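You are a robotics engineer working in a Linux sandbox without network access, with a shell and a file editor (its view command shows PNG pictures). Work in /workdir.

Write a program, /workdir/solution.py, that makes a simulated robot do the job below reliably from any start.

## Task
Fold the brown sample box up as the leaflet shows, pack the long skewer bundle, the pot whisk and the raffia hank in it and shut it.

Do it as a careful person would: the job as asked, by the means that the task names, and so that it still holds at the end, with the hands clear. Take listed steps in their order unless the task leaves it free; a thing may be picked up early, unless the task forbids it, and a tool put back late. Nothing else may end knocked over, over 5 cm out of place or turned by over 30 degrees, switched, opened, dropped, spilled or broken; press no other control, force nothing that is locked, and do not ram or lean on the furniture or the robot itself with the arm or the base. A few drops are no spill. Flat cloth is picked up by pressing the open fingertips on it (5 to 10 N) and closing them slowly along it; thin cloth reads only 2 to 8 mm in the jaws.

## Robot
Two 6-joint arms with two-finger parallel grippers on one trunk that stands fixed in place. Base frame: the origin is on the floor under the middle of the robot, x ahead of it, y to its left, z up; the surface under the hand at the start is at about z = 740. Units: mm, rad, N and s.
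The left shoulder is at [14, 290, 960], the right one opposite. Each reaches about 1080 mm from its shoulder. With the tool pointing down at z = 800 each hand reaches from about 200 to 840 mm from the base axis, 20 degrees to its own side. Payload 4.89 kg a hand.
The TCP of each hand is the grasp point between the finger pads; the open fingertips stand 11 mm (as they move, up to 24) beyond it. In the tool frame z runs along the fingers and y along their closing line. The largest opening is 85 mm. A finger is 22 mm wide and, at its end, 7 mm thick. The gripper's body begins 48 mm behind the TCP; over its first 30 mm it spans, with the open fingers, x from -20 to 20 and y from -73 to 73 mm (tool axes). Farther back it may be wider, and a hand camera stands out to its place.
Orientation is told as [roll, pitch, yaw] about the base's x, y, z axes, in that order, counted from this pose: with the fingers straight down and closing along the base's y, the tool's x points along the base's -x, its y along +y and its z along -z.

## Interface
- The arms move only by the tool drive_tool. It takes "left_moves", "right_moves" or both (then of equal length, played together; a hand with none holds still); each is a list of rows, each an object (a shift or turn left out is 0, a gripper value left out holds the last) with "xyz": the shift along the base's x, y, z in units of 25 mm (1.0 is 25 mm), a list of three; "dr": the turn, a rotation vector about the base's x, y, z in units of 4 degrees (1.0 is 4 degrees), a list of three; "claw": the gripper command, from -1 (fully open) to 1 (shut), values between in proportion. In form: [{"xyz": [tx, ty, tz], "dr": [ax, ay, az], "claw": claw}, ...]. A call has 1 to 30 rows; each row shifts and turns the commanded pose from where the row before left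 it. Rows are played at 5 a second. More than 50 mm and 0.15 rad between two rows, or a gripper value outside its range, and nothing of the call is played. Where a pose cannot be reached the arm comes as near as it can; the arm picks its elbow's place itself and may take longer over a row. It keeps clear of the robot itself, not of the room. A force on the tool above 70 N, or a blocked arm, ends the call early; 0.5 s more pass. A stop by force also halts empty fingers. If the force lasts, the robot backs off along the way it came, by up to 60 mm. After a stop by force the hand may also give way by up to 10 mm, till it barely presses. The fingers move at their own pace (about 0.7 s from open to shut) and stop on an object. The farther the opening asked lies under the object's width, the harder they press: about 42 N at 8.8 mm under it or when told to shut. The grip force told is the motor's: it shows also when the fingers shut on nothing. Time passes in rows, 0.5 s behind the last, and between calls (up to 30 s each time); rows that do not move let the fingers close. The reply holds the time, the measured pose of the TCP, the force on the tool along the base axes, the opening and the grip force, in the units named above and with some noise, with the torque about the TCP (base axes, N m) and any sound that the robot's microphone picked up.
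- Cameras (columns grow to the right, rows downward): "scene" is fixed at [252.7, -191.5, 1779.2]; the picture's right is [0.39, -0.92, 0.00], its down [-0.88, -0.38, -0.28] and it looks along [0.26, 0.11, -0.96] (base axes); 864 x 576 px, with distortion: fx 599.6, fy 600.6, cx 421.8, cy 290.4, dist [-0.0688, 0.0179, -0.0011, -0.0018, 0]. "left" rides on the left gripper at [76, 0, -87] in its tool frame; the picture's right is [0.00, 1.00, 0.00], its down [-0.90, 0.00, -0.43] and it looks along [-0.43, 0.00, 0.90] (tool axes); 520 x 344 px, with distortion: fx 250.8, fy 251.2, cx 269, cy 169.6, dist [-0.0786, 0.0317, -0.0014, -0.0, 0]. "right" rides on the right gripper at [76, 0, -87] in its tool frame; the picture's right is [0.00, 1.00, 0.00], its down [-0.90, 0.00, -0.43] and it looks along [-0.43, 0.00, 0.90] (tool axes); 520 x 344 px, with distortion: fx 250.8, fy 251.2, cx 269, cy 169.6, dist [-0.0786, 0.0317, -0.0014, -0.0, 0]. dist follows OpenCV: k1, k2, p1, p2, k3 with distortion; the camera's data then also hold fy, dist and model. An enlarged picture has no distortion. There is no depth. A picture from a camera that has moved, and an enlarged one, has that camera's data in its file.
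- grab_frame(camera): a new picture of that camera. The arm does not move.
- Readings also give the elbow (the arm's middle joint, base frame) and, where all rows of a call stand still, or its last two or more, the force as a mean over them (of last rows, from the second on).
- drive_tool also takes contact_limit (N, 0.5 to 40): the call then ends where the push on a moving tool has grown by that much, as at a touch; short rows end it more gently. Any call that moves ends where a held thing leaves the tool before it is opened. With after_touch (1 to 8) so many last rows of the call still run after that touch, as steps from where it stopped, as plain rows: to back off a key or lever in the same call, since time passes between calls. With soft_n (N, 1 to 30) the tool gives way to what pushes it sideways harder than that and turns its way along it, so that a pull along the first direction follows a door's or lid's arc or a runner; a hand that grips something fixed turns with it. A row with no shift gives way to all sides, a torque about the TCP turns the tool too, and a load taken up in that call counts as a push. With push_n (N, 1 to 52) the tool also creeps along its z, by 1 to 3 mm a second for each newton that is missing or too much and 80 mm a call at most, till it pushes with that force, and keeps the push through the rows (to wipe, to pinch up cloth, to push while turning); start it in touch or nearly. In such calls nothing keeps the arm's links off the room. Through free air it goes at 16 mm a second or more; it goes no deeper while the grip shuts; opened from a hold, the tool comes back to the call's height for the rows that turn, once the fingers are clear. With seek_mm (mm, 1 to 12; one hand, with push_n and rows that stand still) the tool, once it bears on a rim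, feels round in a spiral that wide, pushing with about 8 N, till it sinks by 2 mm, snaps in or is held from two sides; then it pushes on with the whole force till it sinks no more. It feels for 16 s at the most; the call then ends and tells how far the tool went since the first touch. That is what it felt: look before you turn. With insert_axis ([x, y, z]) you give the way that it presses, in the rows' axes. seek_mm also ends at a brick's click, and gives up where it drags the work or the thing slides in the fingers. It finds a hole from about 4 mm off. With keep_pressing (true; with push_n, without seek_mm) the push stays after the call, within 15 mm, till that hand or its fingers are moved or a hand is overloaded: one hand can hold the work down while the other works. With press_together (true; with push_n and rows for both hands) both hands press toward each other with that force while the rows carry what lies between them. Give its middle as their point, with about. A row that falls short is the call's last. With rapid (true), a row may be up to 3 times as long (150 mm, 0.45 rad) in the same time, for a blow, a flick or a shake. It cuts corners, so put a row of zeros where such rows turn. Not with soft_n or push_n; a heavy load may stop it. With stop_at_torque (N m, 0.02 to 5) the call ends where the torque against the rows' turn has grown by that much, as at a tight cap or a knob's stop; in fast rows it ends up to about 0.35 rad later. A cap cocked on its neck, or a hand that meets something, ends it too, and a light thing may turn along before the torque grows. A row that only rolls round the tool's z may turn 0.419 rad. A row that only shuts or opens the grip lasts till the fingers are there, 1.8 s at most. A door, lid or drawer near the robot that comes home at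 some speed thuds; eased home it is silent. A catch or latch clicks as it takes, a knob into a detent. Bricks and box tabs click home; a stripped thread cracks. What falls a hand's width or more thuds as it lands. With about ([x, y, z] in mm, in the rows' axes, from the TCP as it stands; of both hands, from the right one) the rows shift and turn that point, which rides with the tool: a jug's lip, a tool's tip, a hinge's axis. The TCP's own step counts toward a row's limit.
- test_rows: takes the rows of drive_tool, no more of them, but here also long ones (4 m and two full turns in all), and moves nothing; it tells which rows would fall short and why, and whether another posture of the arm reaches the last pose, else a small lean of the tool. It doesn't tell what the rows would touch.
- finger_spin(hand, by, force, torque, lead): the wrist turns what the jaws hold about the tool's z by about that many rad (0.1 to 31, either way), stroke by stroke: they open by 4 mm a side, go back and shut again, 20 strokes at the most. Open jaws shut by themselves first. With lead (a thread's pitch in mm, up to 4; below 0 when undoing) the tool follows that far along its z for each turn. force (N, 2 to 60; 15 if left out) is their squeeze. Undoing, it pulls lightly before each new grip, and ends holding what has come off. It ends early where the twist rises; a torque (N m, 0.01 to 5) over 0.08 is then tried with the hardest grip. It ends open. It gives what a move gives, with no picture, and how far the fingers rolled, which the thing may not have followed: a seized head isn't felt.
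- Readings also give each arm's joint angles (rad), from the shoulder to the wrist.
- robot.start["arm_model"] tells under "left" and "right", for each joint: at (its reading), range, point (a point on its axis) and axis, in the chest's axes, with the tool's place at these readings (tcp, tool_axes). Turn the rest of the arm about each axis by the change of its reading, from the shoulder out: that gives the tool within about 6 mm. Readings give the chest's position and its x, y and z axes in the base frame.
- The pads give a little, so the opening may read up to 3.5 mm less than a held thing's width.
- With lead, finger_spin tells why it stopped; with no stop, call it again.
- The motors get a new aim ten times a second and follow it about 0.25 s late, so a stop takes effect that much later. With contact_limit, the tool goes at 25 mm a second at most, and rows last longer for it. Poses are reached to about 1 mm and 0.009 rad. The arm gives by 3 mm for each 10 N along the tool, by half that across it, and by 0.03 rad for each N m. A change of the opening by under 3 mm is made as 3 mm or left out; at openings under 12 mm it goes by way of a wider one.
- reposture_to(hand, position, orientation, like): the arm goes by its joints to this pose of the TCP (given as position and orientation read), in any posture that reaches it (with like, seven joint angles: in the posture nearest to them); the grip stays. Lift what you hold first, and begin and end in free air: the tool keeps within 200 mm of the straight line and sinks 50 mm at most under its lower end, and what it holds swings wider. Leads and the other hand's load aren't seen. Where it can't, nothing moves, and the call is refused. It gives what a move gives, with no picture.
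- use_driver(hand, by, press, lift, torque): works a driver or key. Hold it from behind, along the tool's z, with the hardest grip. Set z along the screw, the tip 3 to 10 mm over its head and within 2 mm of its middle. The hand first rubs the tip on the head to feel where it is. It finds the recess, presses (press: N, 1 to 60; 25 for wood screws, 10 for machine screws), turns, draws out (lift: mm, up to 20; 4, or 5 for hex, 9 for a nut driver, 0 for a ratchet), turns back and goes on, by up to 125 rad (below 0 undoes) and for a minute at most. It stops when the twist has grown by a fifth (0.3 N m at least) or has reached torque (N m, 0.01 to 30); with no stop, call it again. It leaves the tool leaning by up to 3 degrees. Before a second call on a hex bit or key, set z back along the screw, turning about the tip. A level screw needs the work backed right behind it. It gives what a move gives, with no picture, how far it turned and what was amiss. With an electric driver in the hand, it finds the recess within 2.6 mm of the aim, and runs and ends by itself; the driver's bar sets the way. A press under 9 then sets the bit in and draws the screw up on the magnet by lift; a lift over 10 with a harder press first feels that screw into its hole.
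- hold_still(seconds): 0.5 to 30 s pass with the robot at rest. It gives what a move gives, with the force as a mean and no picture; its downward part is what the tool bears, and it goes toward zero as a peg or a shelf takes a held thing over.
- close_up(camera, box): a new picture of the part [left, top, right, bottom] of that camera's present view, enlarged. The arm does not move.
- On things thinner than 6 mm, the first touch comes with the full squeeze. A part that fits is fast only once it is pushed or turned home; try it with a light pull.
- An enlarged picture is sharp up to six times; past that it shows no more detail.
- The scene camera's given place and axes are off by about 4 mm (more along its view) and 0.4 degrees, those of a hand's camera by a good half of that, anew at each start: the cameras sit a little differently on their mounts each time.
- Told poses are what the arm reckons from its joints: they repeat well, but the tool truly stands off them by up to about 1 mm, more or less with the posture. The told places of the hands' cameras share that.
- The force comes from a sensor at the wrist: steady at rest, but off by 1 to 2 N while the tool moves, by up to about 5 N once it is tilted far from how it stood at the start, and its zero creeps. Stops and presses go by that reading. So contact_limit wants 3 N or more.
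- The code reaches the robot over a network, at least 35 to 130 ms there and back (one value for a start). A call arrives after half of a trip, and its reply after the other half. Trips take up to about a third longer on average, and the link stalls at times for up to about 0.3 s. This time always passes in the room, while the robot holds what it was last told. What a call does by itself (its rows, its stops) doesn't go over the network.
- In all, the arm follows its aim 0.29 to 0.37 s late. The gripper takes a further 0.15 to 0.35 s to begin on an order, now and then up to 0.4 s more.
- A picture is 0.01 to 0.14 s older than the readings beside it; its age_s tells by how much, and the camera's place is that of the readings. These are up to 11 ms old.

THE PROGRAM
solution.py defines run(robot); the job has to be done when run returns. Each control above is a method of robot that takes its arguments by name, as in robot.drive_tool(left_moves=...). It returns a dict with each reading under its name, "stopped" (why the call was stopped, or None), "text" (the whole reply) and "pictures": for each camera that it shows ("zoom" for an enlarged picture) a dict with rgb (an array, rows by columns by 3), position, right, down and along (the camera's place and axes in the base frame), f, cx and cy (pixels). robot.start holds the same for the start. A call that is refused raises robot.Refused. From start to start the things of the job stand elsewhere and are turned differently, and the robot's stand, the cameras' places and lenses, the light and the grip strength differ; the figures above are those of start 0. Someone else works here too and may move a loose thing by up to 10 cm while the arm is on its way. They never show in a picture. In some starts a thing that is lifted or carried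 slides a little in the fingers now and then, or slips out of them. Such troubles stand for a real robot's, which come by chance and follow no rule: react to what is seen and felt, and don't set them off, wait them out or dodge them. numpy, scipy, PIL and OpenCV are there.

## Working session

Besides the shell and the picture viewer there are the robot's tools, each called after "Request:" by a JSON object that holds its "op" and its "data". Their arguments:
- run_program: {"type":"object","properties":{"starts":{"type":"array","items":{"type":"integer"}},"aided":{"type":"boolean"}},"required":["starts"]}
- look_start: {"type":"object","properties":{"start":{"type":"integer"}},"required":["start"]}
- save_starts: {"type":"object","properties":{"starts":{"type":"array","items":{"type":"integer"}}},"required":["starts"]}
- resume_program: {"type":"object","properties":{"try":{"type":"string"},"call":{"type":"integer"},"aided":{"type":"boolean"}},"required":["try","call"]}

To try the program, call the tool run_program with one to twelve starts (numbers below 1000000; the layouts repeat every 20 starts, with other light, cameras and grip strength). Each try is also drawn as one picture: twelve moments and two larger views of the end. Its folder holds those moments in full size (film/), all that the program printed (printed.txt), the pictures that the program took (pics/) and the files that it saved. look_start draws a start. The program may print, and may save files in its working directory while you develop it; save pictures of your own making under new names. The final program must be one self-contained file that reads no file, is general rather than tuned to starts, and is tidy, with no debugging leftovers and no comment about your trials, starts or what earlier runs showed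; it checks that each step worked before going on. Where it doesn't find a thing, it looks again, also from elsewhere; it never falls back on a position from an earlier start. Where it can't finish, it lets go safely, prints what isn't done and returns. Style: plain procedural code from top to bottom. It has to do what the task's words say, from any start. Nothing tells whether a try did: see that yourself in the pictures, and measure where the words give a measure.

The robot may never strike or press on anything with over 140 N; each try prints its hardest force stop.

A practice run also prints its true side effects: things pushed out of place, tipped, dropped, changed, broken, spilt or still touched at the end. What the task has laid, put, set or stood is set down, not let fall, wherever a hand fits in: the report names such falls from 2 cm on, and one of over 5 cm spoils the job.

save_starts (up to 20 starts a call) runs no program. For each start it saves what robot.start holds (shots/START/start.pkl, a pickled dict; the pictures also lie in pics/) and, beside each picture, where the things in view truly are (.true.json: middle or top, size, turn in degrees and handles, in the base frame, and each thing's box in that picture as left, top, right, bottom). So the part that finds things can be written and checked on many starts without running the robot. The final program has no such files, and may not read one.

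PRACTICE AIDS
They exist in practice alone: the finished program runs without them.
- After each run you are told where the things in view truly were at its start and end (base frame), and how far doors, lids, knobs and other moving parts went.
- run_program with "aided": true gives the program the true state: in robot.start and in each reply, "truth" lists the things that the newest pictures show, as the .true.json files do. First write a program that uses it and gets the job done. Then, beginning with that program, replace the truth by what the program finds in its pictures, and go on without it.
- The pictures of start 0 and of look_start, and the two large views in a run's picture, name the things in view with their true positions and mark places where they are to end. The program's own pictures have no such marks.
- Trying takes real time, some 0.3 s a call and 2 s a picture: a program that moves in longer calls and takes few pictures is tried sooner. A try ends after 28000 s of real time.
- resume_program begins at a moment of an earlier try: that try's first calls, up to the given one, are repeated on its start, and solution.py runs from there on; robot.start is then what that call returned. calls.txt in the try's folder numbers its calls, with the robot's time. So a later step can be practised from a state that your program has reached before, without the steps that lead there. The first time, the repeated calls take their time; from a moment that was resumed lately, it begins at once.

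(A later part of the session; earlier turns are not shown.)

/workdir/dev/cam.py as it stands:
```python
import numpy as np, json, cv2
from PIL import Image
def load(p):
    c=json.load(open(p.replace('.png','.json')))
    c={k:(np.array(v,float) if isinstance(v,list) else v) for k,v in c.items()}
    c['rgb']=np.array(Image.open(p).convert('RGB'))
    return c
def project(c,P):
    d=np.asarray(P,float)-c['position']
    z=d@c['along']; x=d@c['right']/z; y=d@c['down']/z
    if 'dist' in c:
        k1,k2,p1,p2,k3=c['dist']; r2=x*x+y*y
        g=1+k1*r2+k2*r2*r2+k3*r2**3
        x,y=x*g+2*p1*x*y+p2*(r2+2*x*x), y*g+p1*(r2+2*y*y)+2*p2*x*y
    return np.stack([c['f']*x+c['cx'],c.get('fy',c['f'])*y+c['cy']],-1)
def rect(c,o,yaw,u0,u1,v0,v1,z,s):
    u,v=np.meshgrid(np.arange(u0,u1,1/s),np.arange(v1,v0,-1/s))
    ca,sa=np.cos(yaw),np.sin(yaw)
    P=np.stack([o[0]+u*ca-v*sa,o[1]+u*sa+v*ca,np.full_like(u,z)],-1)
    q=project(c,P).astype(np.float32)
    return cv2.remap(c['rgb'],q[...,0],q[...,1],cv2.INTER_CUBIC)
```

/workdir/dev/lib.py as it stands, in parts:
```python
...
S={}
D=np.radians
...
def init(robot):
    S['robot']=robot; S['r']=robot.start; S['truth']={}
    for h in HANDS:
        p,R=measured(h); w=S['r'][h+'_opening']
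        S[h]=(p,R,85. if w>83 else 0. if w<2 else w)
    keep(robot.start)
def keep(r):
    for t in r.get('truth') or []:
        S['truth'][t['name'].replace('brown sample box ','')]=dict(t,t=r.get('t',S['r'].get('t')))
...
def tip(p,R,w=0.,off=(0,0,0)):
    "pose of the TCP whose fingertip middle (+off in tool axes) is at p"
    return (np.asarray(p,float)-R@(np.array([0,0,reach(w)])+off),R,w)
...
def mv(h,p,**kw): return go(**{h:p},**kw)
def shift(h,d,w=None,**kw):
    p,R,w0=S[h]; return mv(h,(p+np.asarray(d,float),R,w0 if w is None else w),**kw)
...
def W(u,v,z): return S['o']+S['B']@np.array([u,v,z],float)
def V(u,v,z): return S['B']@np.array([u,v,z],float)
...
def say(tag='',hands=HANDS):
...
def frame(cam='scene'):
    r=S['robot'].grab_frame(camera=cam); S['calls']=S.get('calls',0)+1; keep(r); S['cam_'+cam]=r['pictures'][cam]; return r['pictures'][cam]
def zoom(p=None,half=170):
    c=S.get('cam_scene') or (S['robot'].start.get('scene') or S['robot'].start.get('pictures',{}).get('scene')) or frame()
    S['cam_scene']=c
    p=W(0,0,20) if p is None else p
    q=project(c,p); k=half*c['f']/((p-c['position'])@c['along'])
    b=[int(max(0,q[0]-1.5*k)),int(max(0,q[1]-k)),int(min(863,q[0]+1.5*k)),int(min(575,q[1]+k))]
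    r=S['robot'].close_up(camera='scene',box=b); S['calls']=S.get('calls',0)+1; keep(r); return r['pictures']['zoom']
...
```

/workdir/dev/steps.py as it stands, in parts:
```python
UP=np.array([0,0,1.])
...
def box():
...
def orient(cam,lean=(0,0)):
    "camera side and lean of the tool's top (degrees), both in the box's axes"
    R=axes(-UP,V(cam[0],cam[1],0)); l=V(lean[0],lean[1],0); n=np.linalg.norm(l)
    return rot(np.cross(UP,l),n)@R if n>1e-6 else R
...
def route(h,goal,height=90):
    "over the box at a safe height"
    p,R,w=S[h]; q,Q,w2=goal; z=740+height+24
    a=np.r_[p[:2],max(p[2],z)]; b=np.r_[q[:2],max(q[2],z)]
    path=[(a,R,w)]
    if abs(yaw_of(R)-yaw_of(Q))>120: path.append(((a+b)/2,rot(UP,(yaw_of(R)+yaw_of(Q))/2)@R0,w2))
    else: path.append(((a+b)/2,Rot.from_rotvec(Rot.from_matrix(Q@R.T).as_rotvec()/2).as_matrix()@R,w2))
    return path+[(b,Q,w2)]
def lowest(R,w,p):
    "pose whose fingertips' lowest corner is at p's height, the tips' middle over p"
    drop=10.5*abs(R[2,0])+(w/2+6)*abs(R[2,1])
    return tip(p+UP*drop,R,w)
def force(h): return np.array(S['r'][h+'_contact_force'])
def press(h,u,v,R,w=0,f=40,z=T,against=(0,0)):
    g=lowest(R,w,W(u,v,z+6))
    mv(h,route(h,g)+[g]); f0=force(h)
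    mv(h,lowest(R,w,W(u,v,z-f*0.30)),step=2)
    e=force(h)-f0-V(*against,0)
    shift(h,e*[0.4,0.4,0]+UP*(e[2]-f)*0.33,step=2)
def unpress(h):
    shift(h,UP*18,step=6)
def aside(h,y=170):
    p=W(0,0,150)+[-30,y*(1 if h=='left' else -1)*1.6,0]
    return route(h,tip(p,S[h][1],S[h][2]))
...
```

```bash
cd /workdir; for r in 007 008 009 010; do echo == $r; cut -c1-190 runs/${r}_start0/printed.txt | sed 's/L([^R]*R(/R(/' | tail -32; done; cat runs/011_start0/solution.py
```

```text
== 007
x push [-159.3    0.3    0.8] [-8.5 -1.3  1.1] LS -0.0 534.0
 a6 [-158.9    0.1    3.4] [-7.7 -0.8 -1.4] LS 4.4 535.0
 a12 [-155.3    0.1    8.4] [-0.1  0.1 -0.4] LS 0.6 535.0
 a20 [-154.3    0.4   13.1] [-0.1  0.3 -0.7] LS 0.6 535.0
 a30 [-152.     0.4   18.9] [-0.1 -0.1 -0.7] LS 0.6 535.0
 free [-172.2    0.2   18. ] [0.4 0.1 0. ] LS 0.6 535.0
y push [-149.6    0.7    2.3] [-2.9 -0.3  4.2] LS -0.0 535.0
 a6 [-148.5    0.1    3.6] [-0.3  0.3 -0.4] LS 0.0 535.0
 a12 [-148.1    0.2    8.1] [-0.2  0.  -0.4] LS 0.0 535.0
 a20 [-146.7   -0.2   12.8] [-0.2  0.2 -0.4] LS 0.0 535.0
 a30 [-144.2    0.    18. ] [-0.3  0.5 -0.4] LS 0.0 535.0
 free [-165.    -0.2   17.3] [ 0.   0.5 -0.6] LS 0.0 535.0
in push [-116.9    0.5    2.3] [-7.5 -0.4  1.1] LS 0.0 535.0
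 a6 [-116.7    0.3    5. ] [-6.7  0.1 -1.3] LS 3.7 535.0
 a12 [-116.3    0.3    8.1] [-6.4  0.1 -2.3] LS 8.5 535.0
 a20 [-114.8    0.1   12.6] [-7.2  1.1 -2.8] LS 14.0 535.0
 a30 [-109.3    0.5   20.5] [-0.1  0.  -0.4] LS 0.0 536.0
 free [-129.8    0.4   19.8] [ 0.1 -0.2 -0.4] LS 0.0 536.0
x push [-157.4    0.4    0.7] [-12.4  -0.8   1.7] LS -0.0 536.0
 a6 [-156.8    0.3    2.9] [-10.8  -1.   -1.2] LS 3.3 537.0
 a12 [-156.1    0.5    7.1] [-9.9 -0.7 -1.5] LS 8.8 537.0
 a20 [-150.8    0.6   12.9] [-0.4  0.3 -0.5] LS -0.0 537.0
 a30 [-148.5    0.4   18.4] [ 0.1  0.2 -0.2] LS -0.0 537.0
 free [-170.2    0.2   17. ] [ 0.   0.3 -0.3] LS 0.0 537.0
== 008
push [-114.1    0.2    3. ] [-14.4  -1.    0.8] LS 0.1 537.0 0.0
 a6 [-113.9    0.3    6. ] [-14.   -1.4  -0.7] LS 4.5 537.0 0.0
 a12 [-113.6    0.2    8.5] [-13.6  -1.4  -1.1] LS 8.7 538.0 0.0
 a20 [-112.4    0.1   12.5] [-12.6  -1.1  -2.1] LS 14.8 538.0 0.0
 a30 [-109.9    0.3   18.6] [-11.6  -1.2  -0.3] LS 24.4 538.0 0.0
 a40 [-106.4    0.4   24.6] [-11.4  -3.3   1.5] LS 34.9 538.0 0.0
 a50 [-102.6    0.3   29.2] [-10.9  -1.    3.4] LS 44.1 538.0 0.0
 free [-129.9    0.1   21.6] [-0.1  0.2  0. ] LS 17.9 538.0 0.0
fold60 [-138.2    1.    23.3] [-7.7  0.3  3.6] LS 58.8 538.0 0.0
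 free [-159.8    0.7    8.4] [ 0.5  0.3 -0.2] LS 27.5 538.0 0.0
fold90 [-124.5    0.9   26.3] [-3.8  0.3  1.4] LS 81.6 538.0 0.0
 free [-160.6    0.9    8.4] [ 0.8  0.2 -0.6] LS 40.1 538.0 0.0
fold110 [-115.9    1.1   26.1] [-5.3  0.1  1.7] LS 97.5 538.0 0.0
 free [-160.1    0.4    8.4] [ 0.3  0.3 -0.2] LS 48.3 538.0 0.0
fold130 [-107.5    1.    23.4] [-4.1 -0.3  3.3] LS 117.6 538.0 0.0
 free [-160.2    1.     8.2] [ 0.6 -0.2 -0.2] LS 59.1 538.0 0.0
fold150 [-102.     0.9   18.7] [-3.7  0.3  6.9] LS 135.1 538.0 -1.6
 free [-159.9    0.8    8.1] [ 0.3  0.3 -0.4] LS 69.8 538.0 -1.3
fold165 [-100.3    1.3   16.3] [-7.1 -1.3 15.2] LS 141.8 538.0 -14.0
 free [-159.8    0.8    8.4] [ 0.3 -0.  -0.1] LS 75.9 538.0 -4.1
later [-159.6    0.7    8.3] [ 0.3  0.1 -0.2] LS 75.9 538.0 -4.1
later [-159.6    0.7    8.3] [ 0.1  0.1 -0.2] LS 75.9 538.0 -4.1
== 009
[4] held: L tip[36.2, 6.4, 6.4] e[1.3, -1.5, 10.3] F[-0.9, -3.7, 29.2] w62.4 | box [534.0, 143.0, 741.0] 2.0 tilt 0 
[6] push: R tip[-119.8, 0.7, 1.5] e[-4.7, 0.5, 0.1] F[-11.1, -1.2, 3.2] w51.6 | box [537.0, 144.0, 741.0] 2.0 tilt 0 
[7] lifted: R tip[-108.7, 1.0, 31.9] e[-1.0, 0.9, 0.5] F[-0.2, 0.0, -0.4] w50.0 | box [537.0, 144.0, 741.0] 2.0 tilt 0 
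[8] folded: R tip[-65.7, 0.1, 20.8] e[-0.7, 0.0, 0.2] F[0.3, 0.2, 0.0] w50.0 | box [537.0, 144.0, 741.0] 2.0 tilt 0 
[9] free: R tip[-117.8, 0.2, 54.9] e[-0.7, 0.1, -0.2] F[0.2, 0.2, -0.5] w50.0 | box [537.0, 144.0, 741.0] 2.0 tilt 0 
  STOP: stopped in row 3 (left hand): the held thing left the tool; the commanded pose is now the measured one
[13] held: L tip[-34.6, 8.1, 6.5] e[0.5, 0.2, 10.3] F[-3.1, -1.6, 29.8] w62.8 | box [536.0, 144.0, 741.0] 2.0 tilt 0 
[15] push: R tip[122.6, 0.9, 4.1] e[7.1, 1.1, 2.7] F[18.7, 1.2, -0.3] w52.4 | box [536.0, 144.0, 741.0] 2.0 tilt 0 RS=5
[16] lifted: R tip[107.4, 1.6, 31.6] e[-0.6, 1.5, 0.2] F[0.3, -0.3, -0.7] w50.0 | box [535.0, 144.0, 741.0] 2.0 tilt 0 RS=10
[17] folded: R tip[65.2, 1.7, 20.6] e[0.0, 1.6, -0.0] F[0.6, -0.1, 0.0] w50.0 | box [536.0, 144.0, 741.0] 2.0 tilt 0 RS=10
[18] free: R tip[117.0, 1.5, 55.1] e[-0.4, 1.5, 0.0] F[0.2, -0.2, -0.9] w50.0 | box [536.0, 144.0, 741.0] 2.0 tilt 0 RS=10
  STOP: stopped in row 3 (left hand): the held thing left the tool; the commanded pose is now the measured one
[25] ear90: R tip[-124.0, -64.2, 12.8] e[-0.8, 1.6, -0.2] F[0.3, -0.4, -0.4] w70.0 | box [536.0, 144.0, 741.0] 2.0 tilt 0 RS=10
[26] ear130: R tip[-124.0, -40.3, 12.2] e[-0.9, 1.4, -0.8] F[-0.1, -0.1, -0.8] w50.0 | box [536.0, 144.0, 741.0] 2.0 tilt 0 RS=10
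[28] pinched: R tip[-113.3, -38.0, 12.5] e[-1.2, 1.8, -0.5] F[-0.1, 0.2, -0.3] w9.2 | box [536.0, 144.0, 741.0] 2.0 tilt 0 RS=10
[29] free: R tip[-120.1, -38.2, 54.5] e[-1.0, 1.6, -0.5] F[0.1, 0.5, -0.4] w30.0 | box [536.0, 144.0, 741.0] 2.0 tilt 0 RS=10
[31] ear90: R tip[122.9, -64.3, 13.0] e[-0.6, 1.5, 0.0] F[0.0, 0.0, -0.4] w70.8 | box [536.0, 144.0, 741.0] 2.0 tilt 0 RS=10
[32] ear130: R tip[122.3, -40.3, 12.9] e[-1.2, 1.5, -0.1] F[0.1, -0.2, -0.3] w49.6 | box [536.0, 144.0, 741.0] 2.0 tilt 0 RS=10
[34] pinched: R tip[111.7, -38.0, 12.7] e[-0.8, 1.8, -0.3] F[0.3, -0.1, -0.4] w8.8 | box [536.0, 144.0, 741.0] 2.0 tilt 0 RS=10
[35] free: R tip[118.9, -38.6, 54.6] e[-0.6, 1.2, -0.4] F[-0.1, 0.3, -0.6] w29.6 | box [536.0, 144.0, 741.0] 2.0 tilt 0 RS=10
[36] ears: L tip[1.3, 30.3, 6.5] e[1.4, 0.4, 10.4] F[-0.4, 0.1, 28.8] w62.8 R tip[-40.1, -269.6, 149.9] e[-1.4, 1.1, -0.1] F[0.1, 0.1, -0.7] w29.6 | box [536.0, 144.0, 741.0] 2.0 tilt 0 RS=1
== 010
[2] held: L(35.6,7.5,6.9) F(-3.3,-1.7,26.7) w86 e(1,-0,11) |534,143,2 
[4] down: R(-118.8,-0.4,3.0) F(1.0,-0.3,2.3) w69 |534,143,2 
[5] push: R(-106.6,0.2,1.9) F(-12.8,-0.2,2.8) w71 e(-4,0,-0) |540,144,2 
[6] a7: R(-105.6,-0.1,5.0) F(-10.4,-0.5,-0.7) w70 e(-4,-0,-2) |541,144,2 LS=4
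[7] a14: R(-105.1,0.1,8.9) F(-10.3,0.0,-2.1) w70 e(-4,-0,-2) |541,144,2 LS=10
[8] a21: R(-103.9,-0.1,12.5) F(-11.5,1.1,-2.2) w70 e(-4,-0,-3) |541,144,2 LS=16
[9] a30: R(-101.5,-0.2,18.1) F(-10.8,0.9,-0.5) w70 e(-5,-0,-2) |542,144,2 LS=25
[10] a45: R(-95.0,-0.0,27.6) F(-10.0,-1.0,2.1) w71 e(-4,-0,-0) |542,144,2 LS=42
[11] free: R(-113.5,0.1,22.7) F(0.5,0.1,0.1) w69 |542,144,2 LS=17
  STOP: stopped in row 3 (left hand): the held thing left the tool; the commanded pose is now the measured one
[16] held: L(-35.0,8.1,7.0) F(-5.3,-1.9,31.3) w86 e(0,0,11) |540,144,2 LS=17
[18] down: R(118.6,0.2,2.8) F(-0.6,-0.4,1.6) w69 |540,144,2 LS=17
[19] push: R(110.4,-0.9,4.6) F(22.4,1.1,0.2) w72 e(8,-1,2) |537,144,2 LS=17 RS=5
[20] a7: R(109.5,-1.2,9.6) F(21.1,1.0,0.4) w72 e(8,-1,3) |537,144,2 LS=17 RS=12
[21] a14: R(108.1,-1.0,14.2) F(19.0,-0.1,1.1) w72 e(7,-1,3) |536,144,2 LS=17 RS=20
[22] a21: R(106.2,-1.1,17.8) F(17.7,-0.7,2.3) w72 e(6,-1,3) |536,144,2 LS=17 RS=26
[23] a30: R(102.5,-0.9,24.9) F(13.9,-1.8,3.8) w71 e(5,-1,5) |536,144,2 LS=17 RS=38
[24] a45: R(95.3,-0.8,32.2) F(10.3,-1.3,5.5) w71 e(4,-1,4) |536,144,2 LS=17 RS=54
[25] free: R(113.1,0.0,23.6) F(0.1,0.1,-0.2) w69 |536,144,2 LS=17 RS=24
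exec(open('/workdir/dev/lib.py').read()); exec(open('/workdir/dev/steps.py').read())
def run(robot):
    init(robot); box()
    RH=orient((0,1),(0,28))
    for su in (-1,1):
        box(); press('left',-su*30,8,RH,against=(-su*4,0)); say('held',['left'])
        fold_flat('right',(su*111.5,0),(-su,0),38.3,138,(0,-1))
        mv('right',aside('right',120)); unpress('left')
    zoom()
    box(); press('left',0,30,RH)
    for su in (-1,1):
        box(); fold_ear('right',su,-1,(0,-1))
    mv('right',aside('right')); say('ears'); zoom()
```

```bash
cd /workdir; cut -c1-150 runs/011_start0/calls.txt | head -30
```

```text
1 2.9 s drive_tool
2 3.0 s grab_frame
3 6.9 s drive_tool
4 8.6 s drive_tool
5 9.6 s drive_tool
6 14.3 s drive_tool
7 16.8 s drive_tool
8 19.4 s drive_tool
9 24.3 s drive_tool
10 26.9 s drive_tool
11 30.7 s drive_tool
12 32.9 s drive_tool
13 34.2 s drive_tool
14 35.1 s drive_tool
15 37.4 s drive_tool
16 39.0 s drive_tool
17 39.9 s drive_tool
18 42.9 s drive_tool
19 46.1 s drive_tool
20 48.8 s drive_tool
21 53.6 s drive_tool
22 56.3 s drive_tool
23 59.1 s drive_tool
24 61.8 s drive_tool
25 63.1 s drive_tool
26 63.1 s close_up
27 65.4 s drive_tool
28 67.1 s drive_tool
29 67.9 s drive_tool
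30 70.6 s drive_tool
```

```bash
cd /workdir; cat > solution.py <<'EOF'
exec(open('/workdir/dev/lib.py').read()); exec(open('/workdir/dev/steps.py').read())
def run(robot):
    init(robot); box(); S['left']=(S['left'][0]-UP*14,S['left'][1],85.)
    h='right'; R=S[h][1]; dw=V(1,0,0); side=-np.sign(R[:,1]@dw)
    def P(s,z,w=30): return tip(W(-111.5,0,0)+dw*s+UP*z,R,w,(0,side*w/2,0))
    def face(a,push=0,r=32,w=30): return P(-r*math.cos(D(a))-(1.5-push)*math.sin(D(a)),1.5+r*math.sin(D(a))-(1.5-push)*math.cos(D(a)),w)
    mv(h,face(130,0),step=3); say('w30',[h])
    for a,push in ((140,3),(145,4),(150,5),(155,6),(160,7),(165,8),(170,9),(172,12)):
        mv(h,face(a,push),step=2); say(f'a{a}',[h])
        if np.linalg.norm(force(h))>48: break
    zoom(W(-80,0,10),100)
    mv(h,[face(a) for a in (150,130,110,90,70)]+[P(-25,50)],step=8); say('free',[h])
    zoom(W(-80,0,10),100)
EOF
```

```text
(no output)
```

Request:
{"op": "resume_program", "data": {"try": "011_start0", "call": 10, "aided": true}}

```text
start 0: the program crashed; ended at 27 s after 0 calls; force stops 0; side effects: sample box is still touched; sample box left side is still touched; picture: runs/016_start0/film.png
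truly, at the start (base frame, mm): brown sample box middle [534.0, 143.0, 741.0], turned 2.0 degrees; long skewer bundle middle [497.0, -311.0, 755.0], turned 41.0 degrees; brown sample box inside top [534.0, 145.0, 743.0], turned 2.0 degrees; pot whisk middle [459.0, -265.0, 753.0], turned 41.0 degrees; raffia hank middle [419.0, -220.0, 753.0], turned 41.0 degrees; napkin middle [795.0, -300.0, 767.0], its own corners [[794.0, -337.0, 740.0], [844.0, -298.0, 741.0], [762.0, -174.0, 749.0], [694.0, -282.0, 740.0]], 22% lying open; brown sample box front wall middle [537.0, 55.0, 741.0], turned to -0.0 degrees (shut 90.0, open 0.0); brown sample box wall top middle [538.0, 33.0, 741.0], turned to -0.0 degrees (shut 90.0, open 0.0); brown sample box inner wall middle [538.0, 11.0, 741.0], turned to 0.0 degrees (shut 90.0, open 0.0); brown sample box right side middle [664.0, 148.0, 741.0], turned to 0.0 degrees (shut 90.0, open 0.0); brown sample box right front ear middle [667.0, 59.0, 741.0], turned to 0.0 degrees (shut 90.0, open 0.0); brown sample box back wall middle [531.0, 232.0, 741.0], turned to -0.0 degrees (shut 90.0, open 0.0); brown sample box left side middle [403.0, 139.0, 741.0], turned to 0.0 degrees (shut 90.0, open 0.0); brown sample box left front ear middle [407.0, 50.0, 741.0], turned to 0.0 degrees (shut 90.0, open 0.0); goods tray middle [458.0, -266.0, 746.0], turned 41.0 degrees; brown sample box right back ear middle [661.0, 235.0, 741.0], turned to 0.0 degrees (shut 90.0, open 0.0)
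truly, at the end (base frame, mm): brown sample box middle [537.0, 144.0, 741.0], turned 2.0 degrees; long skewer bundle middle [497.0, -311.0, 755.0], turned 41.0 degrees; brown sample box inside top [537.0, 145.0, 743.0], turned 2.0 degrees; pot whisk middle [459.0, -265.0, 753.0], turned 41.0 degrees; raffia hank middle [419.0, -220.0, 753.0], turned 41.0 degrees; brown sample box left side middle [439.0, 140.0, 756.0], turned to 132.7 degrees (shut 90.0, open 0.0); brown sample box back wall middle [534.0, 232.0, 742.0], turned to 0.0 degrees (shut 90.0, open 0.0); brown sample box left back ear middle [435.0, 227.0, 755.0], turned to 0.1 degrees (shut 90.0, open 0.0); brown sample box left front ear middle [442.0, 51.0, 755.0], turned to 0.1 degrees (shut 90.0, open 0.0); brown sample box front wall middle [540.0, 56.0, 742.0], turned to 0.1 degrees (shut 90.0, open 0.0); brown sample box right side middle [668.0, 149.0, 742.0], turned to 0.0 degrees (shut 90.0, open 0.0); brown sample box wall top middle [541.0, 33.0, 742.0], turned to -0.0 degrees (shut 90.0, open 0.0); brown sample box right back ear middle [664.0, 236.0, 742.0], turned to 0.0 degrees (shut 90.0, open 0.0); brown sample box right front ear middle [671.0, 59.0, 742.0], turned to 0.1 degrees (shut 90.0, open 0.0); brown sample box inner wall middle [542.0, 11.0, 742.0], turned to -0.0 degrees (shut 90.0, open 0.0); brown sample box lid middle [531.0, 315.0, 742.0], turned to -0.0 degrees (shut 90.0, open 0.0)
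truly, parts that move: brown sample box front wall turns from 90 (shut) to 0 (open) degrees: -0 at the start, -0 to 0.1 on the way, 0.1 at the end; brown sample box wall top turns from 90 (shut) to 0 (open) degrees: -0 at the start, -0 to -0 on the way, -0 at the end; brown sample box inner wall turns from 90 (shut) to 0 (open) degrees: 0 at the start, 0 to 0 on the way, -0 at the end; brown sample box right side turns from 90 (shut) to 0 (open) degrees: 0 at the start, 0 to 0 on the way, 0 at the end; brown sample box right front ear turns from 90 (shut) to 0 (open) degrees: 0 at the start, 0 to 0.1 on the way, 0.1 at the end; brown sample box back wall turns from 90 (shut) to 0 (open) degrees: -0 at the start, -0 to -0 on the way, 0 at the end; brown sample box left side turns from 90 (shut) to 0 (open) degrees: 0 at the start, 0 to 132.7 on the way, 132.7 at the end; brown sample box left front ear turns from 90 (shut) to 0 (open) degrees: 0 at the start, 0 to 0.1 on the way, 0.1 at the end
  hands gap -2 inner/pad
hands would collide
```

```bash
cd /workdir; cat > solution.py <<'EOF'
exec(open('/workdir/dev/lib.py').read()); exec(open('/workdir/dev/steps.py').read())
def run(robot):
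    init(robot); box()
    press('left',40,30,orient((0,1),(0,28)),w=0,f=25)
    h='right'; R=orient((0,-1),(-4,-10)); dw=V(1,0,0); side=-np.sign(R[:,1]@dw)
    def P(s,z,w=30): return lowest(R,w,W(-111.5,0,0)+dw*s+UP*z-R[:,1]*side*w/2)
    def face(a,push=0,r=30,w=30): return P(-r*math.cos(D(a))-(1.5-push)*math.sin(D(a)),1.5+r*math.sin(D(a))-(1.5-push)*math.cos(D(a)),w)
    g=face(50,0); mv(h,route(h,g)+[g]); mv(h,[face(a) for a in (70,90,110,130)],step=6); say('a130',[h])
    for a,push in ((140,3),(145,4),(150,5),(155,6),(160,7),(165,8),(170,9),(172,12)):
        mv(h,face(a,push),step=2); say(f'a{a}',[h])
        if np.linalg.norm(force(h))>48: break
    mv(h,[face(a) for a in (150,130,110,90,70)]+[P(-25,50)],step=8); say('free',[h])
    zoom(W(-80,0,10),100)
EOF
```

```text
(no output)
```

Request:
{"op": "resume_program", "data": {"try": "011_start0", "call": 25, "aided": true}}

```text
start 0: the program ran to its end; ended at 87 s after 16 calls; force stops 0; side effects: sample box is still touched; picture: runs/017_start0/film.png
truly, at the start (base frame, mm): brown sample box middle [534.0, 143.0, 741.0], turned 2.0 degrees; long skewer bundle middle [497.0, -311.0, 755.0], turned 41.0 degrees; brown sample box inside top [534.0, 145.0, 743.0], turned 2.0 degrees; pot whisk middle [459.0, -265.0, 753.0], turned 41.0 degrees; raffia hank middle [419.0, -220.0, 753.0], turned 41.0 degrees; napkin middle [795.0, -300.0, 767.0], its own corners [[794.0, -337.0, 740.0], [844.0, -298.0, 741.0], [762.0, -174.0, 749.0], [694.0, -282.0, 740.0]], 22% lying open; brown sample box front wall middle [537.0, 55.0, 741.0], turned to -0.0 degrees (shut 90.0, open 0.0); brown sample box wall top middle [538.0, 33.0, 741.0], turned to -0.0 degrees (shut 90.0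, open 0.0); brown sample box inner wall middle [538.0, 11.0, 741.0], turned to 0.0 degrees (shut 90.0, open 0.0); brown sample box right side middle [664.0, 148.0, 741.0], turned to 0.0 degrees (shut 90.0, open 0.0); brown sample box right front ear middle [667.0, 59.0, 741.0], turned to 0.0 degrees (shut 90.0, open 0.0); brown sample box back wall middle [531.0, 232.0, 741.0], turned to -0.0 degrees (shut 90.0, open 0.0); brown sample box left side middle [403.0, 139.0, 741.0], turned to 0.0 degrees (shut 90.0, open 0.0); brown sample box left front ear middle [407.0, 50.0, 741.0], turned to 0.0 degrees (shut 90.0, open 0.0); goods tray middle [458.0, -266.0, 746.0], turned 41.0 degrees; brown sample box right back ear middle [661.0, 235.0, 741.0], turned to 0.0 degrees (shut 90.0, open 0.0)
truly, at the end (base frame, mm): brown sample box middle [533.0, 143.0, 741.0], turned 2.0 degrees; long skewer bundle middle [497.0, -311.0, 755.0], turned 41.0 degrees; brown sample box inside top [533.0, 145.0, 743.0], turned 2.0 degrees; pot whisk middle [459.0, -265.0, 753.0], turned 41.0 degrees; raffia hank middle [419.0, -220.0, 753.0], turned 41.0 degrees; brown sample box left side middle [423.0, 140.0, 761.0], turned to 93.0 degrees (shut 90.0, open 0.0); brown sample box back wall middle [531.0, 232.0, 741.0], turned to 0.0 degrees (shut 90.0, open 0.0); brown sample box right side middle [652.0, 147.0, 759.0], turned to 68.5 degrees (shut 90.0, open 0.0); brown sample box right back ear middle [649.0, 234.0, 759.0], turned to -0.6 degrees (shut 90.0, open 0.0); brown sample box left front ear middle [410.0, 56.0, 761.0], turned to -41.3 degrees (shut 90.0, open 0.0); brown sample box left back ear middle [406.0, 222.0, 761.0], turned to -41.3 degrees (shut 90.0, open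 0.0); brown sample box lid middle [528.0, 315.0, 742.0], turned to -0.0 degrees (shut 90.0, open 0.0); brown sample box front wall middle [536.0, 55.0, 742.0], turned to 0.1 degrees (shut 90.0, open 0.0); brown sample box right front ear middle [655.0, 58.0, 759.0], turned to -0.6 degrees (shut 90.0, open 0.0); brown sample box right lid wing middle [649.0, 321.0, 742.0], turned to 0.0 degrees (shut 90.0, open 0.0); brown sample box wall top middle [537.0, 33.0, 742.0], turned to -0.0 degrees (shut 90.0, open 0.0)
truly, parts that move: brown sample box front wall turns from 90 (shut) to 0 (open) degrees: -0 at the start, -0 to 0.1 on the way, 0.1 at the end; brown sample box wall top turns from 90 (shut) to 0 (open) degrees: -0 at the start, -0 to -0 on the way, -0 at the end; brown sample box inner wall turns from 90 (shut) to 0 (open) degrees: 0 at the start, 0 to 0 on the way, -0 at the end; brown sample box right side turns from 90 (shut) to 0 (open) degrees: 0 at the start, 0 to 134.4 on the way, 68.5 at the end; brown sample box right front ear turns from 90 (shut) to 0 (open) degrees: 0 at the start, -0.6 to 0.1 on the way, -0.6 at the end; brown sample box back wall turns from 90 (shut) to 0 (open) degrees: -0 at the start, -0 to -0 on the way, 0 at the end; brown sample box left side turns from 90 (shut) to 0 (open) degrees: 0 at the start, 0 to 161.4 on the way, 93 at the end; brown sample box left front ear turns from 90 (shut) to 0 (open) degrees: 0 at the start, -78.9 to 0.1 on the way, -41.3 at the end
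[5] a130: R(-79.5,0.0,31.4) F(-3.9,-0.4,0.0) w31 |533,143,2 LS=121 RS=68 RFE=-1 RBE=-1
[6] a140: R(-73.5,-0.1,26.7) F(-3.3,0.4,5.0) w31 |533,143,2 LS=135 RS=68 LFE=-1 RFE=-1 LBE=-1 RBE=-1
[7] a145: R(-71.6,-0.4,25.2) F(-4.6,0.1,8.2) w31 e(-1,-0,4) |533,143,2 LS=139 RS=68 LFE=-8 RFE=-1 LBE=-8 RBE=-1
[8] a150: R(-70.1,-0.4,23.7) F(-5.6,0.1,10.4) w31 e(-1,-0,6) |533,143,2 LS=142 RS=68 LFE=-17 RFE=-1 LBE=-17 RBE=-1
[9] a155: R(-68.8,-0.4,21.9) F(-6.3,-0.6,14.1) w31 e(-1,-0,8) |533,143,2 LS=146 RS=68 LFE=-27 RFE=-1 LBE=-27 RBE=-1
[10] a160: R(-67.1,-0.2,19.4) F(-5.8,-0.3,16.0) w31 e(-0,-0,8) |533,143,2 LS=152 RS=68 LFE=-45 RFE=-1 LBE=-45 RBE=-1
[11] a165: R(-66.7,-0.0,15.2) F(-4.7,-1.1,16.4) w31 e(-1,0,8) |533,143,2 LS=160 RS=68 LFE=-75 RFE=-1 LBE=-75 RBE=-1
[12] a170: R(-66.6,-0.0,14.0) F(-7.6,-2.0,23.4) w32 e(-1,0,10) |533,143,2 LS=161 RS=68 LFE=-79 RFE=-1 LBE=-79 RBE=-1
[13] a172: R(-67.9,0.2,13.2) F(-12.2,-1.7,30.8) w32 e(-2,0,14) |533,143,2 LS=161 RS=68 LFE=-79 RFE=-1 LBE=-79 RBE=-1
[14] free: R(-121.3,-0.8,55.0) F(-0.5,-0.1,-0.6) w30 |533,143,2 LS=93 RS=68 LFE=-41 RFE=-1 LBE=-41 RBE=-1
```

```bash
cd /workdir
cat > dev/top.py <<'EOF'
import sys; sys.path.insert(0,'/workdir/dev')
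from cam import *
from PIL import ImageDraw
ids=list(map(int,sys.argv[1].split(','))); s=float(sys.argv[2]) if len(sys.argv)>2 else 0.4; nc=int(sys.argv[3]) if len(sys.argv)>3 else 3
ims=[]
for i in ids:
    c=load(f'/workdir/shots/{i}/pics/000_scene.png')
    y,x=np.meshgrid(np.arange(800,-500,-1/s),np.arange(1000,50,-1/s))
    q=project(c,np.stack([x,y,np.full_like(x,740)],-1)).astype(np.float32)
    im=Image.fromarray(cv2.remap(c['rgb'],q[...,0],q[...,1],cv2.INTER_LINEAR)); d=ImageDraw.Draw(im)
    for X in range(200,1000,100):
        d.line([(0,(1000-X)*s),(8,(1000-X)*s)],fill=(255,255,0)); d.text((10,(1000-X)*s-5),str(X),fill=(255,255,0))
        for Y in range(-400,800,100): d.point([((800-Y)*s+a,(1000-X)*s+b) for a in (0,1) for b in (0,1)],fill=(255,0,255) if Y else (0,255,0))
    d.text((im.width-20,4),str(i),fill=(255,0,0)); ims.append(im)
w,h=ims[0].size; M=Image.new('RGB',(w*nc,h*((len(ims)+nc-1)//nc)))
for k,im in enumerate(ims): M.paste(im,(k%nc*w,k//nc*h))
M.save('/workdir/v/m.png')
EOF
python3 dev/top.py 0,1,2,3,4,5,6,7,8,9,10,11 0.36 3
```

```text
(no output)
```

View /workdir/v/m.png

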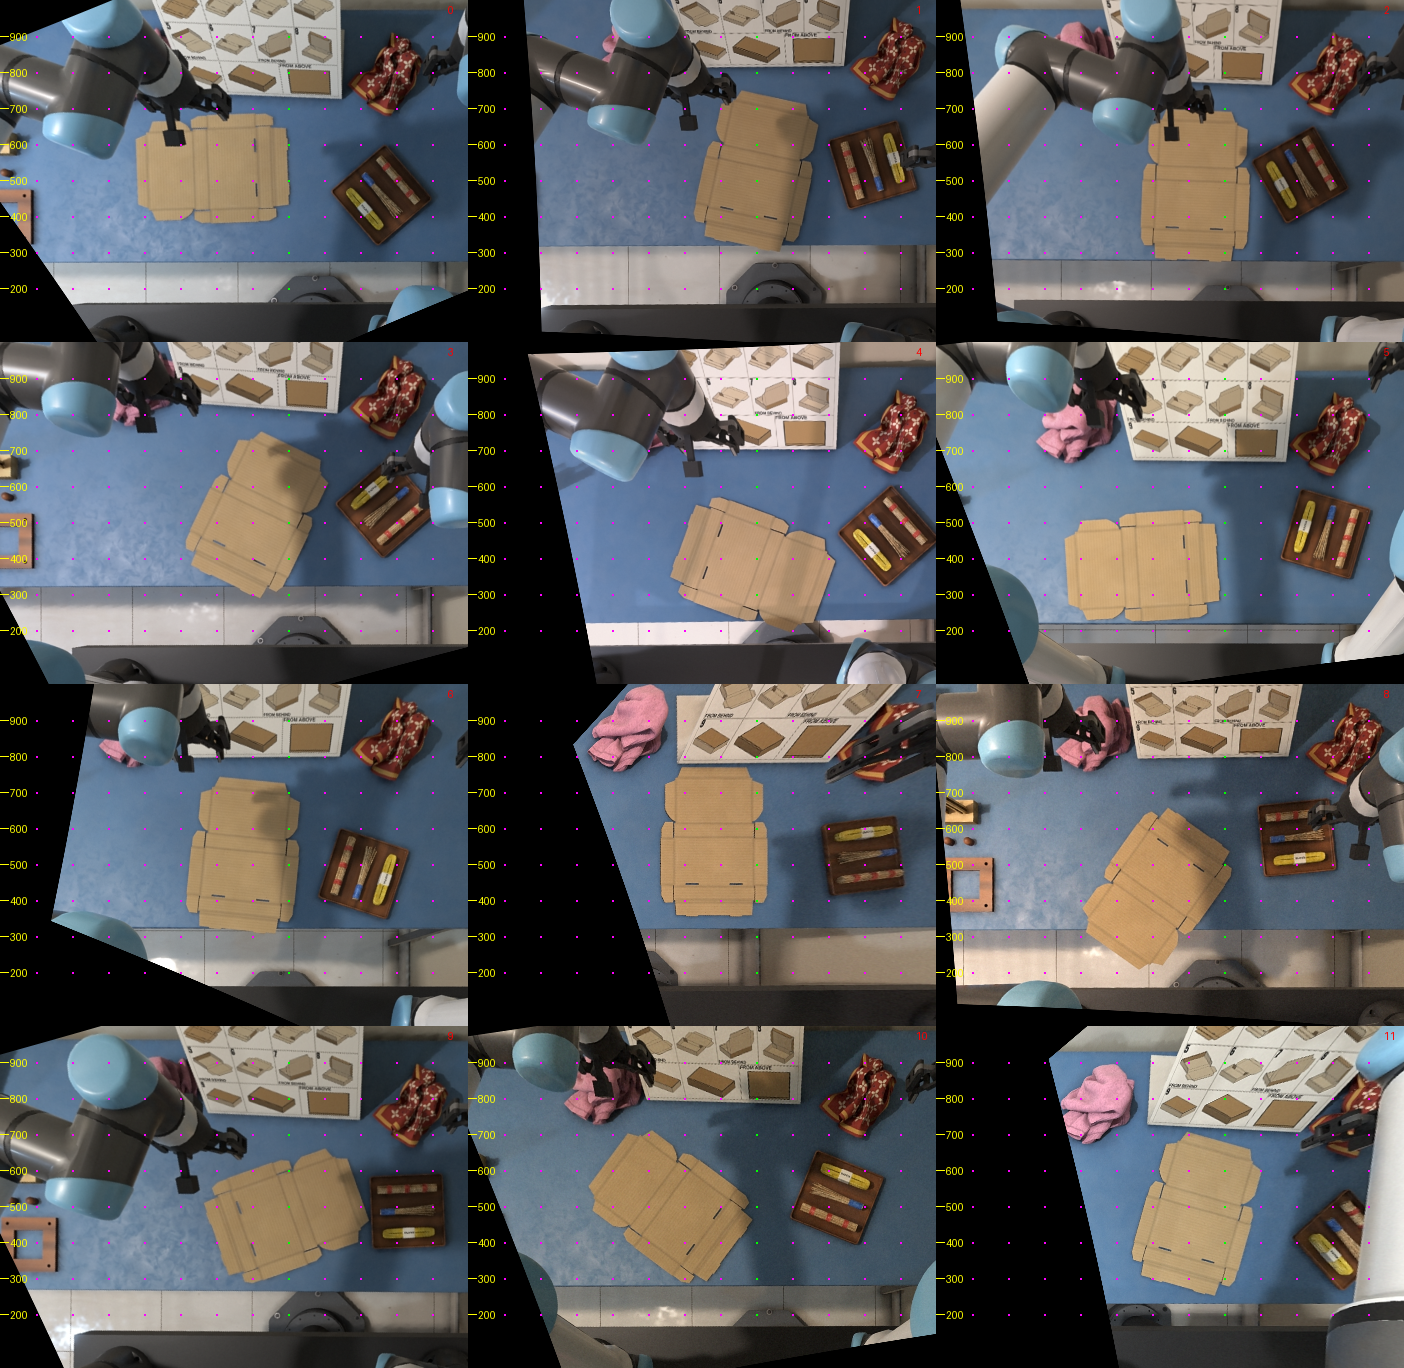

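```bash
cd /workdir
cat >> dev/steps.py <<'EOF'
def fold_flat(h,c,d,L,top,cam,dep=12,w=70,tilt=4,r=None,over=3,lift=45,w2=30,rest=60):
    "c: crease point (u,v); d: inward direction"
    d=np.array(d,float); R=orient(cam,-d*tilt); dw=V(*d,0); r=r or 0.78*L
    side=-np.sign(R[:,1]@dw)
    def P(s,z,w=w): return tip(W(*c,0)+dw*s+UP*z,R,w,(0,side*w/2,0))
    def edge(a,push,low=0): return P(-L*math.cos(D(a))+push,max(-1.5,-1.5+L*math.sin(D(a))-low))
    def face(a,push=0,w=w2): return P(-r*math.cos(D(a))-(1.5-push)*math.sin(D(a)),1.5+r*math.sin(D(a))-(1.5-push)*math.cos(D(a)),w)
    g=P(-L-6,8); mv(h,route(h,g)+[g])
    mv(h,[P(-L-5,-1.5),edge(0,dep)],step=3); say('push',[h])
    mv(h,[edge(a,dep) for a in np.linspace(0,lift,6)[1:]],step=3); say('lifted',[h])
    mv(h,[edge(lift-5,4),edge(lift-15,-4),edge(15,-6,6),edge(15,3,6)]+[edge(a,6,6) for a in (30,45,60,75)],step=5); say('75',[h])
    if top<=75: return
    arc=list(np.linspace(90,top,int((top-90)/15)+2))
    mv(h,[face(80,3,w2)]+[face(a,3+(over-3)*np.clip((a-top+30)/30,0,1)) for a in arc],step=5); say('folded',[h])
    mv(h,[face(a) for a in arc[::-1]]+[face(rest,-3),P(-L*math.cos(D(rest))-6,L+15,w2)],step=12); say('free',[h])
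def fold_ear(h,su,sv,cam,zt=13,pinch=7):
    "the inner finger sweeps the ear round, then the jaws pinch it to the wall"
    R=orient(cam); side=np.sign(R[:,1]@V(-su,0,0))
    def P(i,b,w=60,z=zt): return tip(W(su*(111.5-i),sv*(65.8-b),z),R,w,(0,side*w/2,0))
    g=P(-40,2); mv(h,route(h,g)+[g])
    mv(h,[P(-34,-18),P(-20,-30),P(-6,-33),P(10,-30),P(22,-18),P(26,0)],step=8); say('ear90',[h])
    mv(h,[P(24,14,50),P(18,24,40)],step=8); say('ear130',[h])
    mv(h,[P(11,26,22),P(1.5+pinch/2,26,pinch)],step=3); shift(h,(0,0,0)); say('pinched',[h])
    mv(h,[P(12,26,24),P(12,26,24,55)],step=10); say('free',[h])
def roll_front(h,u=0):
    def B(v,z,lean,w): return tip(W(u,v,z),orient((-1,0),(0,-lean)),w,(0,w/2,0))
    def chain(a): return B(-69-68*math.cos(D(a))-7*math.sin(D(a)),1.5+68*math.sin(D(a))-2*math.cos(D(a)),20,34)
    def over(a,r=30): return B(-67.5+r*math.sin(D(a))-7*math.cos(D(a)),39.7+r*math.cos(D(a))+1.5*math.sin(D(a)),20,34)
    g=chain(25); mv(h,route(h,g,110)+[g])
    mv(h,[chain(a) for a in (40,55,70,85)],step=8); say('chain85',[h])
    for a in (15,45,70,90): mv(h,over(a),step=5); say(f'over{a}',[h])
    for z,lean in ((33,16),(25,10),(16,4)): mv(h,B(-38,z,lean,32),step=3); say(f'down{z}',[h])
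    for w in (24,18,13,9,4): mv(h,B(-65.75+w/2,14,0,w),step=2); shift(h,(0,0,0)); say(f'w{w}',[h])
    mv(h,[B(-65.75+12,14,0,24)],step=3); mv(h,B(-65.75+12,60,0,24),step=10); say('free',[h])
EOF
cat > solution.py <<'EOF'
exec(open('/workdir/dev/lib.py').read()); exec(open('/workdir/dev/steps.py').read())
def run(robot):
    init(robot); box()
    for su in (-1,1):
        box(); press('right',-su*45,-8,orient((0,-1),(0,-28)),against=(-su*4,0)); say('held',['right'])
        fold_flat('left',(su*111.5,0),(-su,0),38.3,162,(0,1),over=9)
        mv('left',aside('left',120)); unpress('right')
    mv('right',aside('right',120)); zoom()
    box(); press('left',0,35,orient((0,1),(0,28)),f=30)
    for su in (-1,1):
        box(); fold_ear('right',su,-1,(0,-1))
    mv('right',aside('right')); say('ears'); zoom()
EOF
```

```text
(no output)
```

Request:
{"op": "resume_program", "data": {"try": "009_start0", "call": 2, "aided": true}}

```text
start 0: the program ran to its end; ended at 109 s after 41 calls; force stops 0; side effects: sample box is still touched; picture: runs/018_start0/film.png
truly, at the start (base frame, mm): brown sample box middle [534.0, 143.0, 741.0], turned 2.0 degrees; long skewer bundle middle [497.0, -311.0, 755.0], turned 41.0 degrees; brown sample box inside top [534.0, 145.0, 743.0], turned 2.0 degrees; pot whisk middle [459.0, -265.0, 753.0], turned 41.0 degrees; raffia hank middle [419.0, -220.0, 753.0], turned 41.0 degrees; napkin middle [795.0, -300.0, 767.0], its own corners [[794.0, -337.0, 740.0], [844.0, -298.0, 741.0], [762.0, -174.0, 749.0], [694.0, -282.0, 740.0]], 22% lying open; brown sample box front wall middle [537.0, 55.0, 741.0], turned to -0.0 degrees (shut 90.0, open 0.0); brown sample box wall top middle [538.0, 33.0, 741.0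], turned to -0.0 degrees (shut 90.0, open 0.0); brown sample box inner wall middle [538.0, 11.0, 741.0], turned to 0.0 degrees (shut 90.0, open 0.0); brown sample box right side middle [664.0, 148.0, 741.0], turned to 0.0 degrees (shut 90.0, open 0.0); brown sample box right front ear middle [667.0, 59.0, 741.0], turned to 0.0 degrees (shut 90.0, open 0.0); brown sample box back wall middle [531.0, 232.0, 741.0], turned to -0.0 degrees (shut 90.0, open 0.0); brown sample box left side middle [403.0, 139.0, 741.0], turned to 0.0 degrees (shut 90.0, open 0.0); brown sample box left front ear middle [407.0, 50.0, 741.0], turned to 0.0 degrees (shut 90.0, open 0.0); goods tray middle [458.0, -266.0, 746.0], turned 41.0 degrees; brown sample box right back ear middle [661.0, 235.0, 741.0], turned to 0.0 degrees (shut 90.0, open 0.0)
truly, at the end (base frame, mm): brown sample box middle [530.0, 142.0, 741.0], turned 2.0 degrees; long skewer bundle middle [497.0, -311.0, 755.0], turned 41.0 degrees; brown sample box inside top [530.0, 144.0, 743.0], turned 2.0 degrees; pot whisk middle [459.0, -265.0, 753.0], turned 41.0 degrees; raffia hank middle [419.0, -220.0, 753.0], turned 41.0 degrees; brown sample box back wall middle [528.0, 231.0, 741.0], turned to 0.0 degrees (shut 90.0, open 0.0); brown sample box left side middle [414.0, 139.0, 760.0], turned to 74.5 degrees (shut 90.0, open 0.0); brown sample box right side middle [647.0, 146.0, 760.0], turned to 73.7 degrees (shut 90.0, open 0.0); brown sample box lid middle [525.0, 314.0, 742.0], turned to -0.0 degrees (shut 90.0, open 0.0); brown sample box right back ear middle [649.0, 233.0, 758.0], turned to -12.6 degrees (shut 90.0, open 0.0); brown sample box left back ear middle [403.0, 224.0, 757.0], turned to -21.6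 degrees (shut 90.0, open 0.0); brown sample box front wall middle [533.0, 54.0, 742.0], turned to 0.1 degrees (shut 90.0, open 0.0); brown sample box left front ear middle [438.0, 75.0, 766.0], turned to 93.6 degrees (shut 90.0, open 0.0); brown sample box right front ear middle [626.0, 81.0, 766.0], turned to 93.8 degrees (shut 90.0, open 0.0); brown sample box wall top middle [534.0, 32.0, 742.0], turned to -0.0 degrees (shut 90.0, open 0.0); brown sample box left lid wing middle [404.0, 312.0, 742.0], turned to 0.0 degrees (shut 90.0, open 0.0)
truly, parts that move: brown sample box front wall turns from 90 (shut) to 0 (open) degrees: -0 at the start, -0 to 0.1 on the way, 0.1 at the end; brown sample box wall top turns from 90 (shut) to 0 (open) degrees: -0 at the start, -0 to -0 on the way, -0 at the end; brown sample box inner wall turns from 90 (shut) to 0 (open) degrees: 0 at the start, 0 to 0 on the way, -0 at the end; brown sample box right side turns from 90 (shut) to 0 (open) degrees: 0 at the start, 0 to 146 on the way, 73.7 at the end; brown sample box right front ear turns from 90 (shut) to 0 (open) degrees: 0 at the start, -24.2 to 172 on the way, 93.8 at the end; brown sample box back wall turns from 90 (shut) to 0 (open) degrees: -0 at the start, -0 to -0 on the way, 0 at the end; brown sample box left side turns from 90 (shut) to 0 (open) degrees: 0 at the start, 0 to 149 on the way, 74.5 at the end; brown sample box left front ear turns from 90 (shut) to 0 (open) degrees: 0 at the start, -32.9 to 172 on the way, 93.6 at the end
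[3] held: R(45.1,-8.0,7.6) F(1.2,0.4,33.6) w0 e(4,1,17) |534,143,2 
[5] push: L(-110.9,-0.1,1.2) F(-18.0,-1.4,4.1) w73 e(-8,-0,0) |536,143,2 
[6] lifted: L(-96.6,0.1,30.3) F(-11.9,2.8,7.0) w72 e(-5,-0,2) |536,143,2 LS=50
[7] 75: L(-82.4,-0.5,32.3) F(-2.7,-1.4,-2.0) w71 |536,143,2 LS=78
[8] folded: L(-68.1,-0.8,17.1) F(-8.4,1.4,27.9) w32 e(-2,-1,12) |536,143,2 LS=149 LFE=-33 LBE=-33
[9] free: L(-122.8,-0.4,55.5) F(0.6,-1.1,0.1) w30 |536,143,2 LS=77 LFE=-22 LBE=-22
[14] held: R(-44.1,-7.9,7.7) F(-7.5,-0.4,36.3) w0 e(1,1,16) |532,143,1 LS=77 LFE=-22 LBE=-22
[16] push: L(108.9,0.1,4.0) F(20.1,0.5,0.3) w72 e(6,0,3) |529,143,2 LS=76 RS=5 LFE=-22 LBE=-22
[17] lifted: L(94.5,0.1,31.3) F(8.6,1.2,4.2) w71 e(2,0,3) |529,143,2 LS=76 RS=53 LFE=-22 LBE=-22
[18] 75: L(79.6,-0.0,32.0) F(3.6,-0.5,-1.7) w70 |529,143,2 LS=76 RS=81 LFE=-22 LBE=-22
[19] folded: L(71.2,-0.8,17.1) F(8.3,1.6,22.9) w32 e(5,-1,12) |529,143,2 LS=76 RS=146 LFE=-22 RFE=-24 LBE=-22 RBE=-24
[20] free: L(121.3,0.2,54.5) F(0.3,-0.3,0.6) w30 |530,143,2 LS=76 RS=76 LFE=-22 RFE=-13 LBE=-22 RBE=-13
[29] ear90: R(-115.5,-66.1,13.8) F(-0.1,-0.5,-0.2) w60 |530,142,2 LS=83 RS=76 LFE=113 LBE=-22 RBE=-13
[30] ear130: R(-113.2,-42.1,13.7) F(0.4,-0.2,-0.3) w40 |530,142,2 LS=74 RS=76 LFE=151 LBE=-22 RBE=-13
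[32] pinched: R(-108.8,-40.1,13.5) F(3.0,0.8,-0.5) w8 |530,142,2 LS=89 RS=76 LFE=172 LBE=-22 RBE=-13
[33] free: R(-111.9,-39.7,55.9) F(-0.1,0.4,-0.6) w24 |530,142,2 LS=74 RS=76 LFE=94 LBE=-22 RBE=-13
[35] ear90: R(116.0,-65.9,13.9) F(-0.3,-0.9,0.2) w60 |530,142,2 LS=74 RS=82 LFE=94 RFE=113 LBE=-22 RBE=-13
[36] ear130: R(114.0,-42.1,13.3) F(-0.4,-0.5,0.0) w40 |530,142,2 LS=74 RS=73 LFE=94 RFE=150 LBE=-22 RBE=-13
[38] pinched: R(110.3,-40.3,13.3) F(-2.0,-1.3,-0.6) w8 |530,142,2 LS=74 RS=89 LFE=94 RFE=172 LBE=-22 RBE=-13
[39] free: R(112.5,-40.4,55.5) F(0.0,0.4,-0.7) w24 |530,142,2 LS=74 RS=74 LFE=94 RFE=94 LBE=-22 RBE=-13
[40] ears: L(0.3,35.4,7.0) F(-0.1,0.0,28.8) w0 e(2,1,11) R(-38.6,-271.4,150.2) F(0.5,0.3,-0.2) w24 |530,142,2 LS=74 RS=74 LFE=94 RFE=94 LBE=-22 RBE=-13
```

```bash
cd /workdir; cat > solution.py <<'EOF'
exec(open('/workdir/dev/lib.py').read()); exec(open('/workdir/dev/steps.py').read())
def run(robot):
    init(robot); box()
    for i in range(3):
        S['r']=robot.hold_still(seconds=1); keep(S['r']); say('hold',['left'])
    frame('left'); zoom(W(-80,0,10),100)
    for d in ((3,0,0),(3,0,0),(0,0,-3),(-3,0,0),(0,0,-3)):
        shift('left',V(*d),step=2); say(str(d),['left'])
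EOF
head -12 runs/018_start0/calls.txt
```

```text
1 2.9 s drive_tool
2 3.0 s grab_frame
3 7.2 s drive_tool
4 9.8 s drive_tool
5 11.2 s drive_tool
6 15.2 s drive_tool
7 18.0 s drive_tool
8 21.7 s drive_tool
9 26.8 s drive_tool
10 31.4 s drive_tool
11 34.3 s drive_tool
12 36.6 s drive_tool
```

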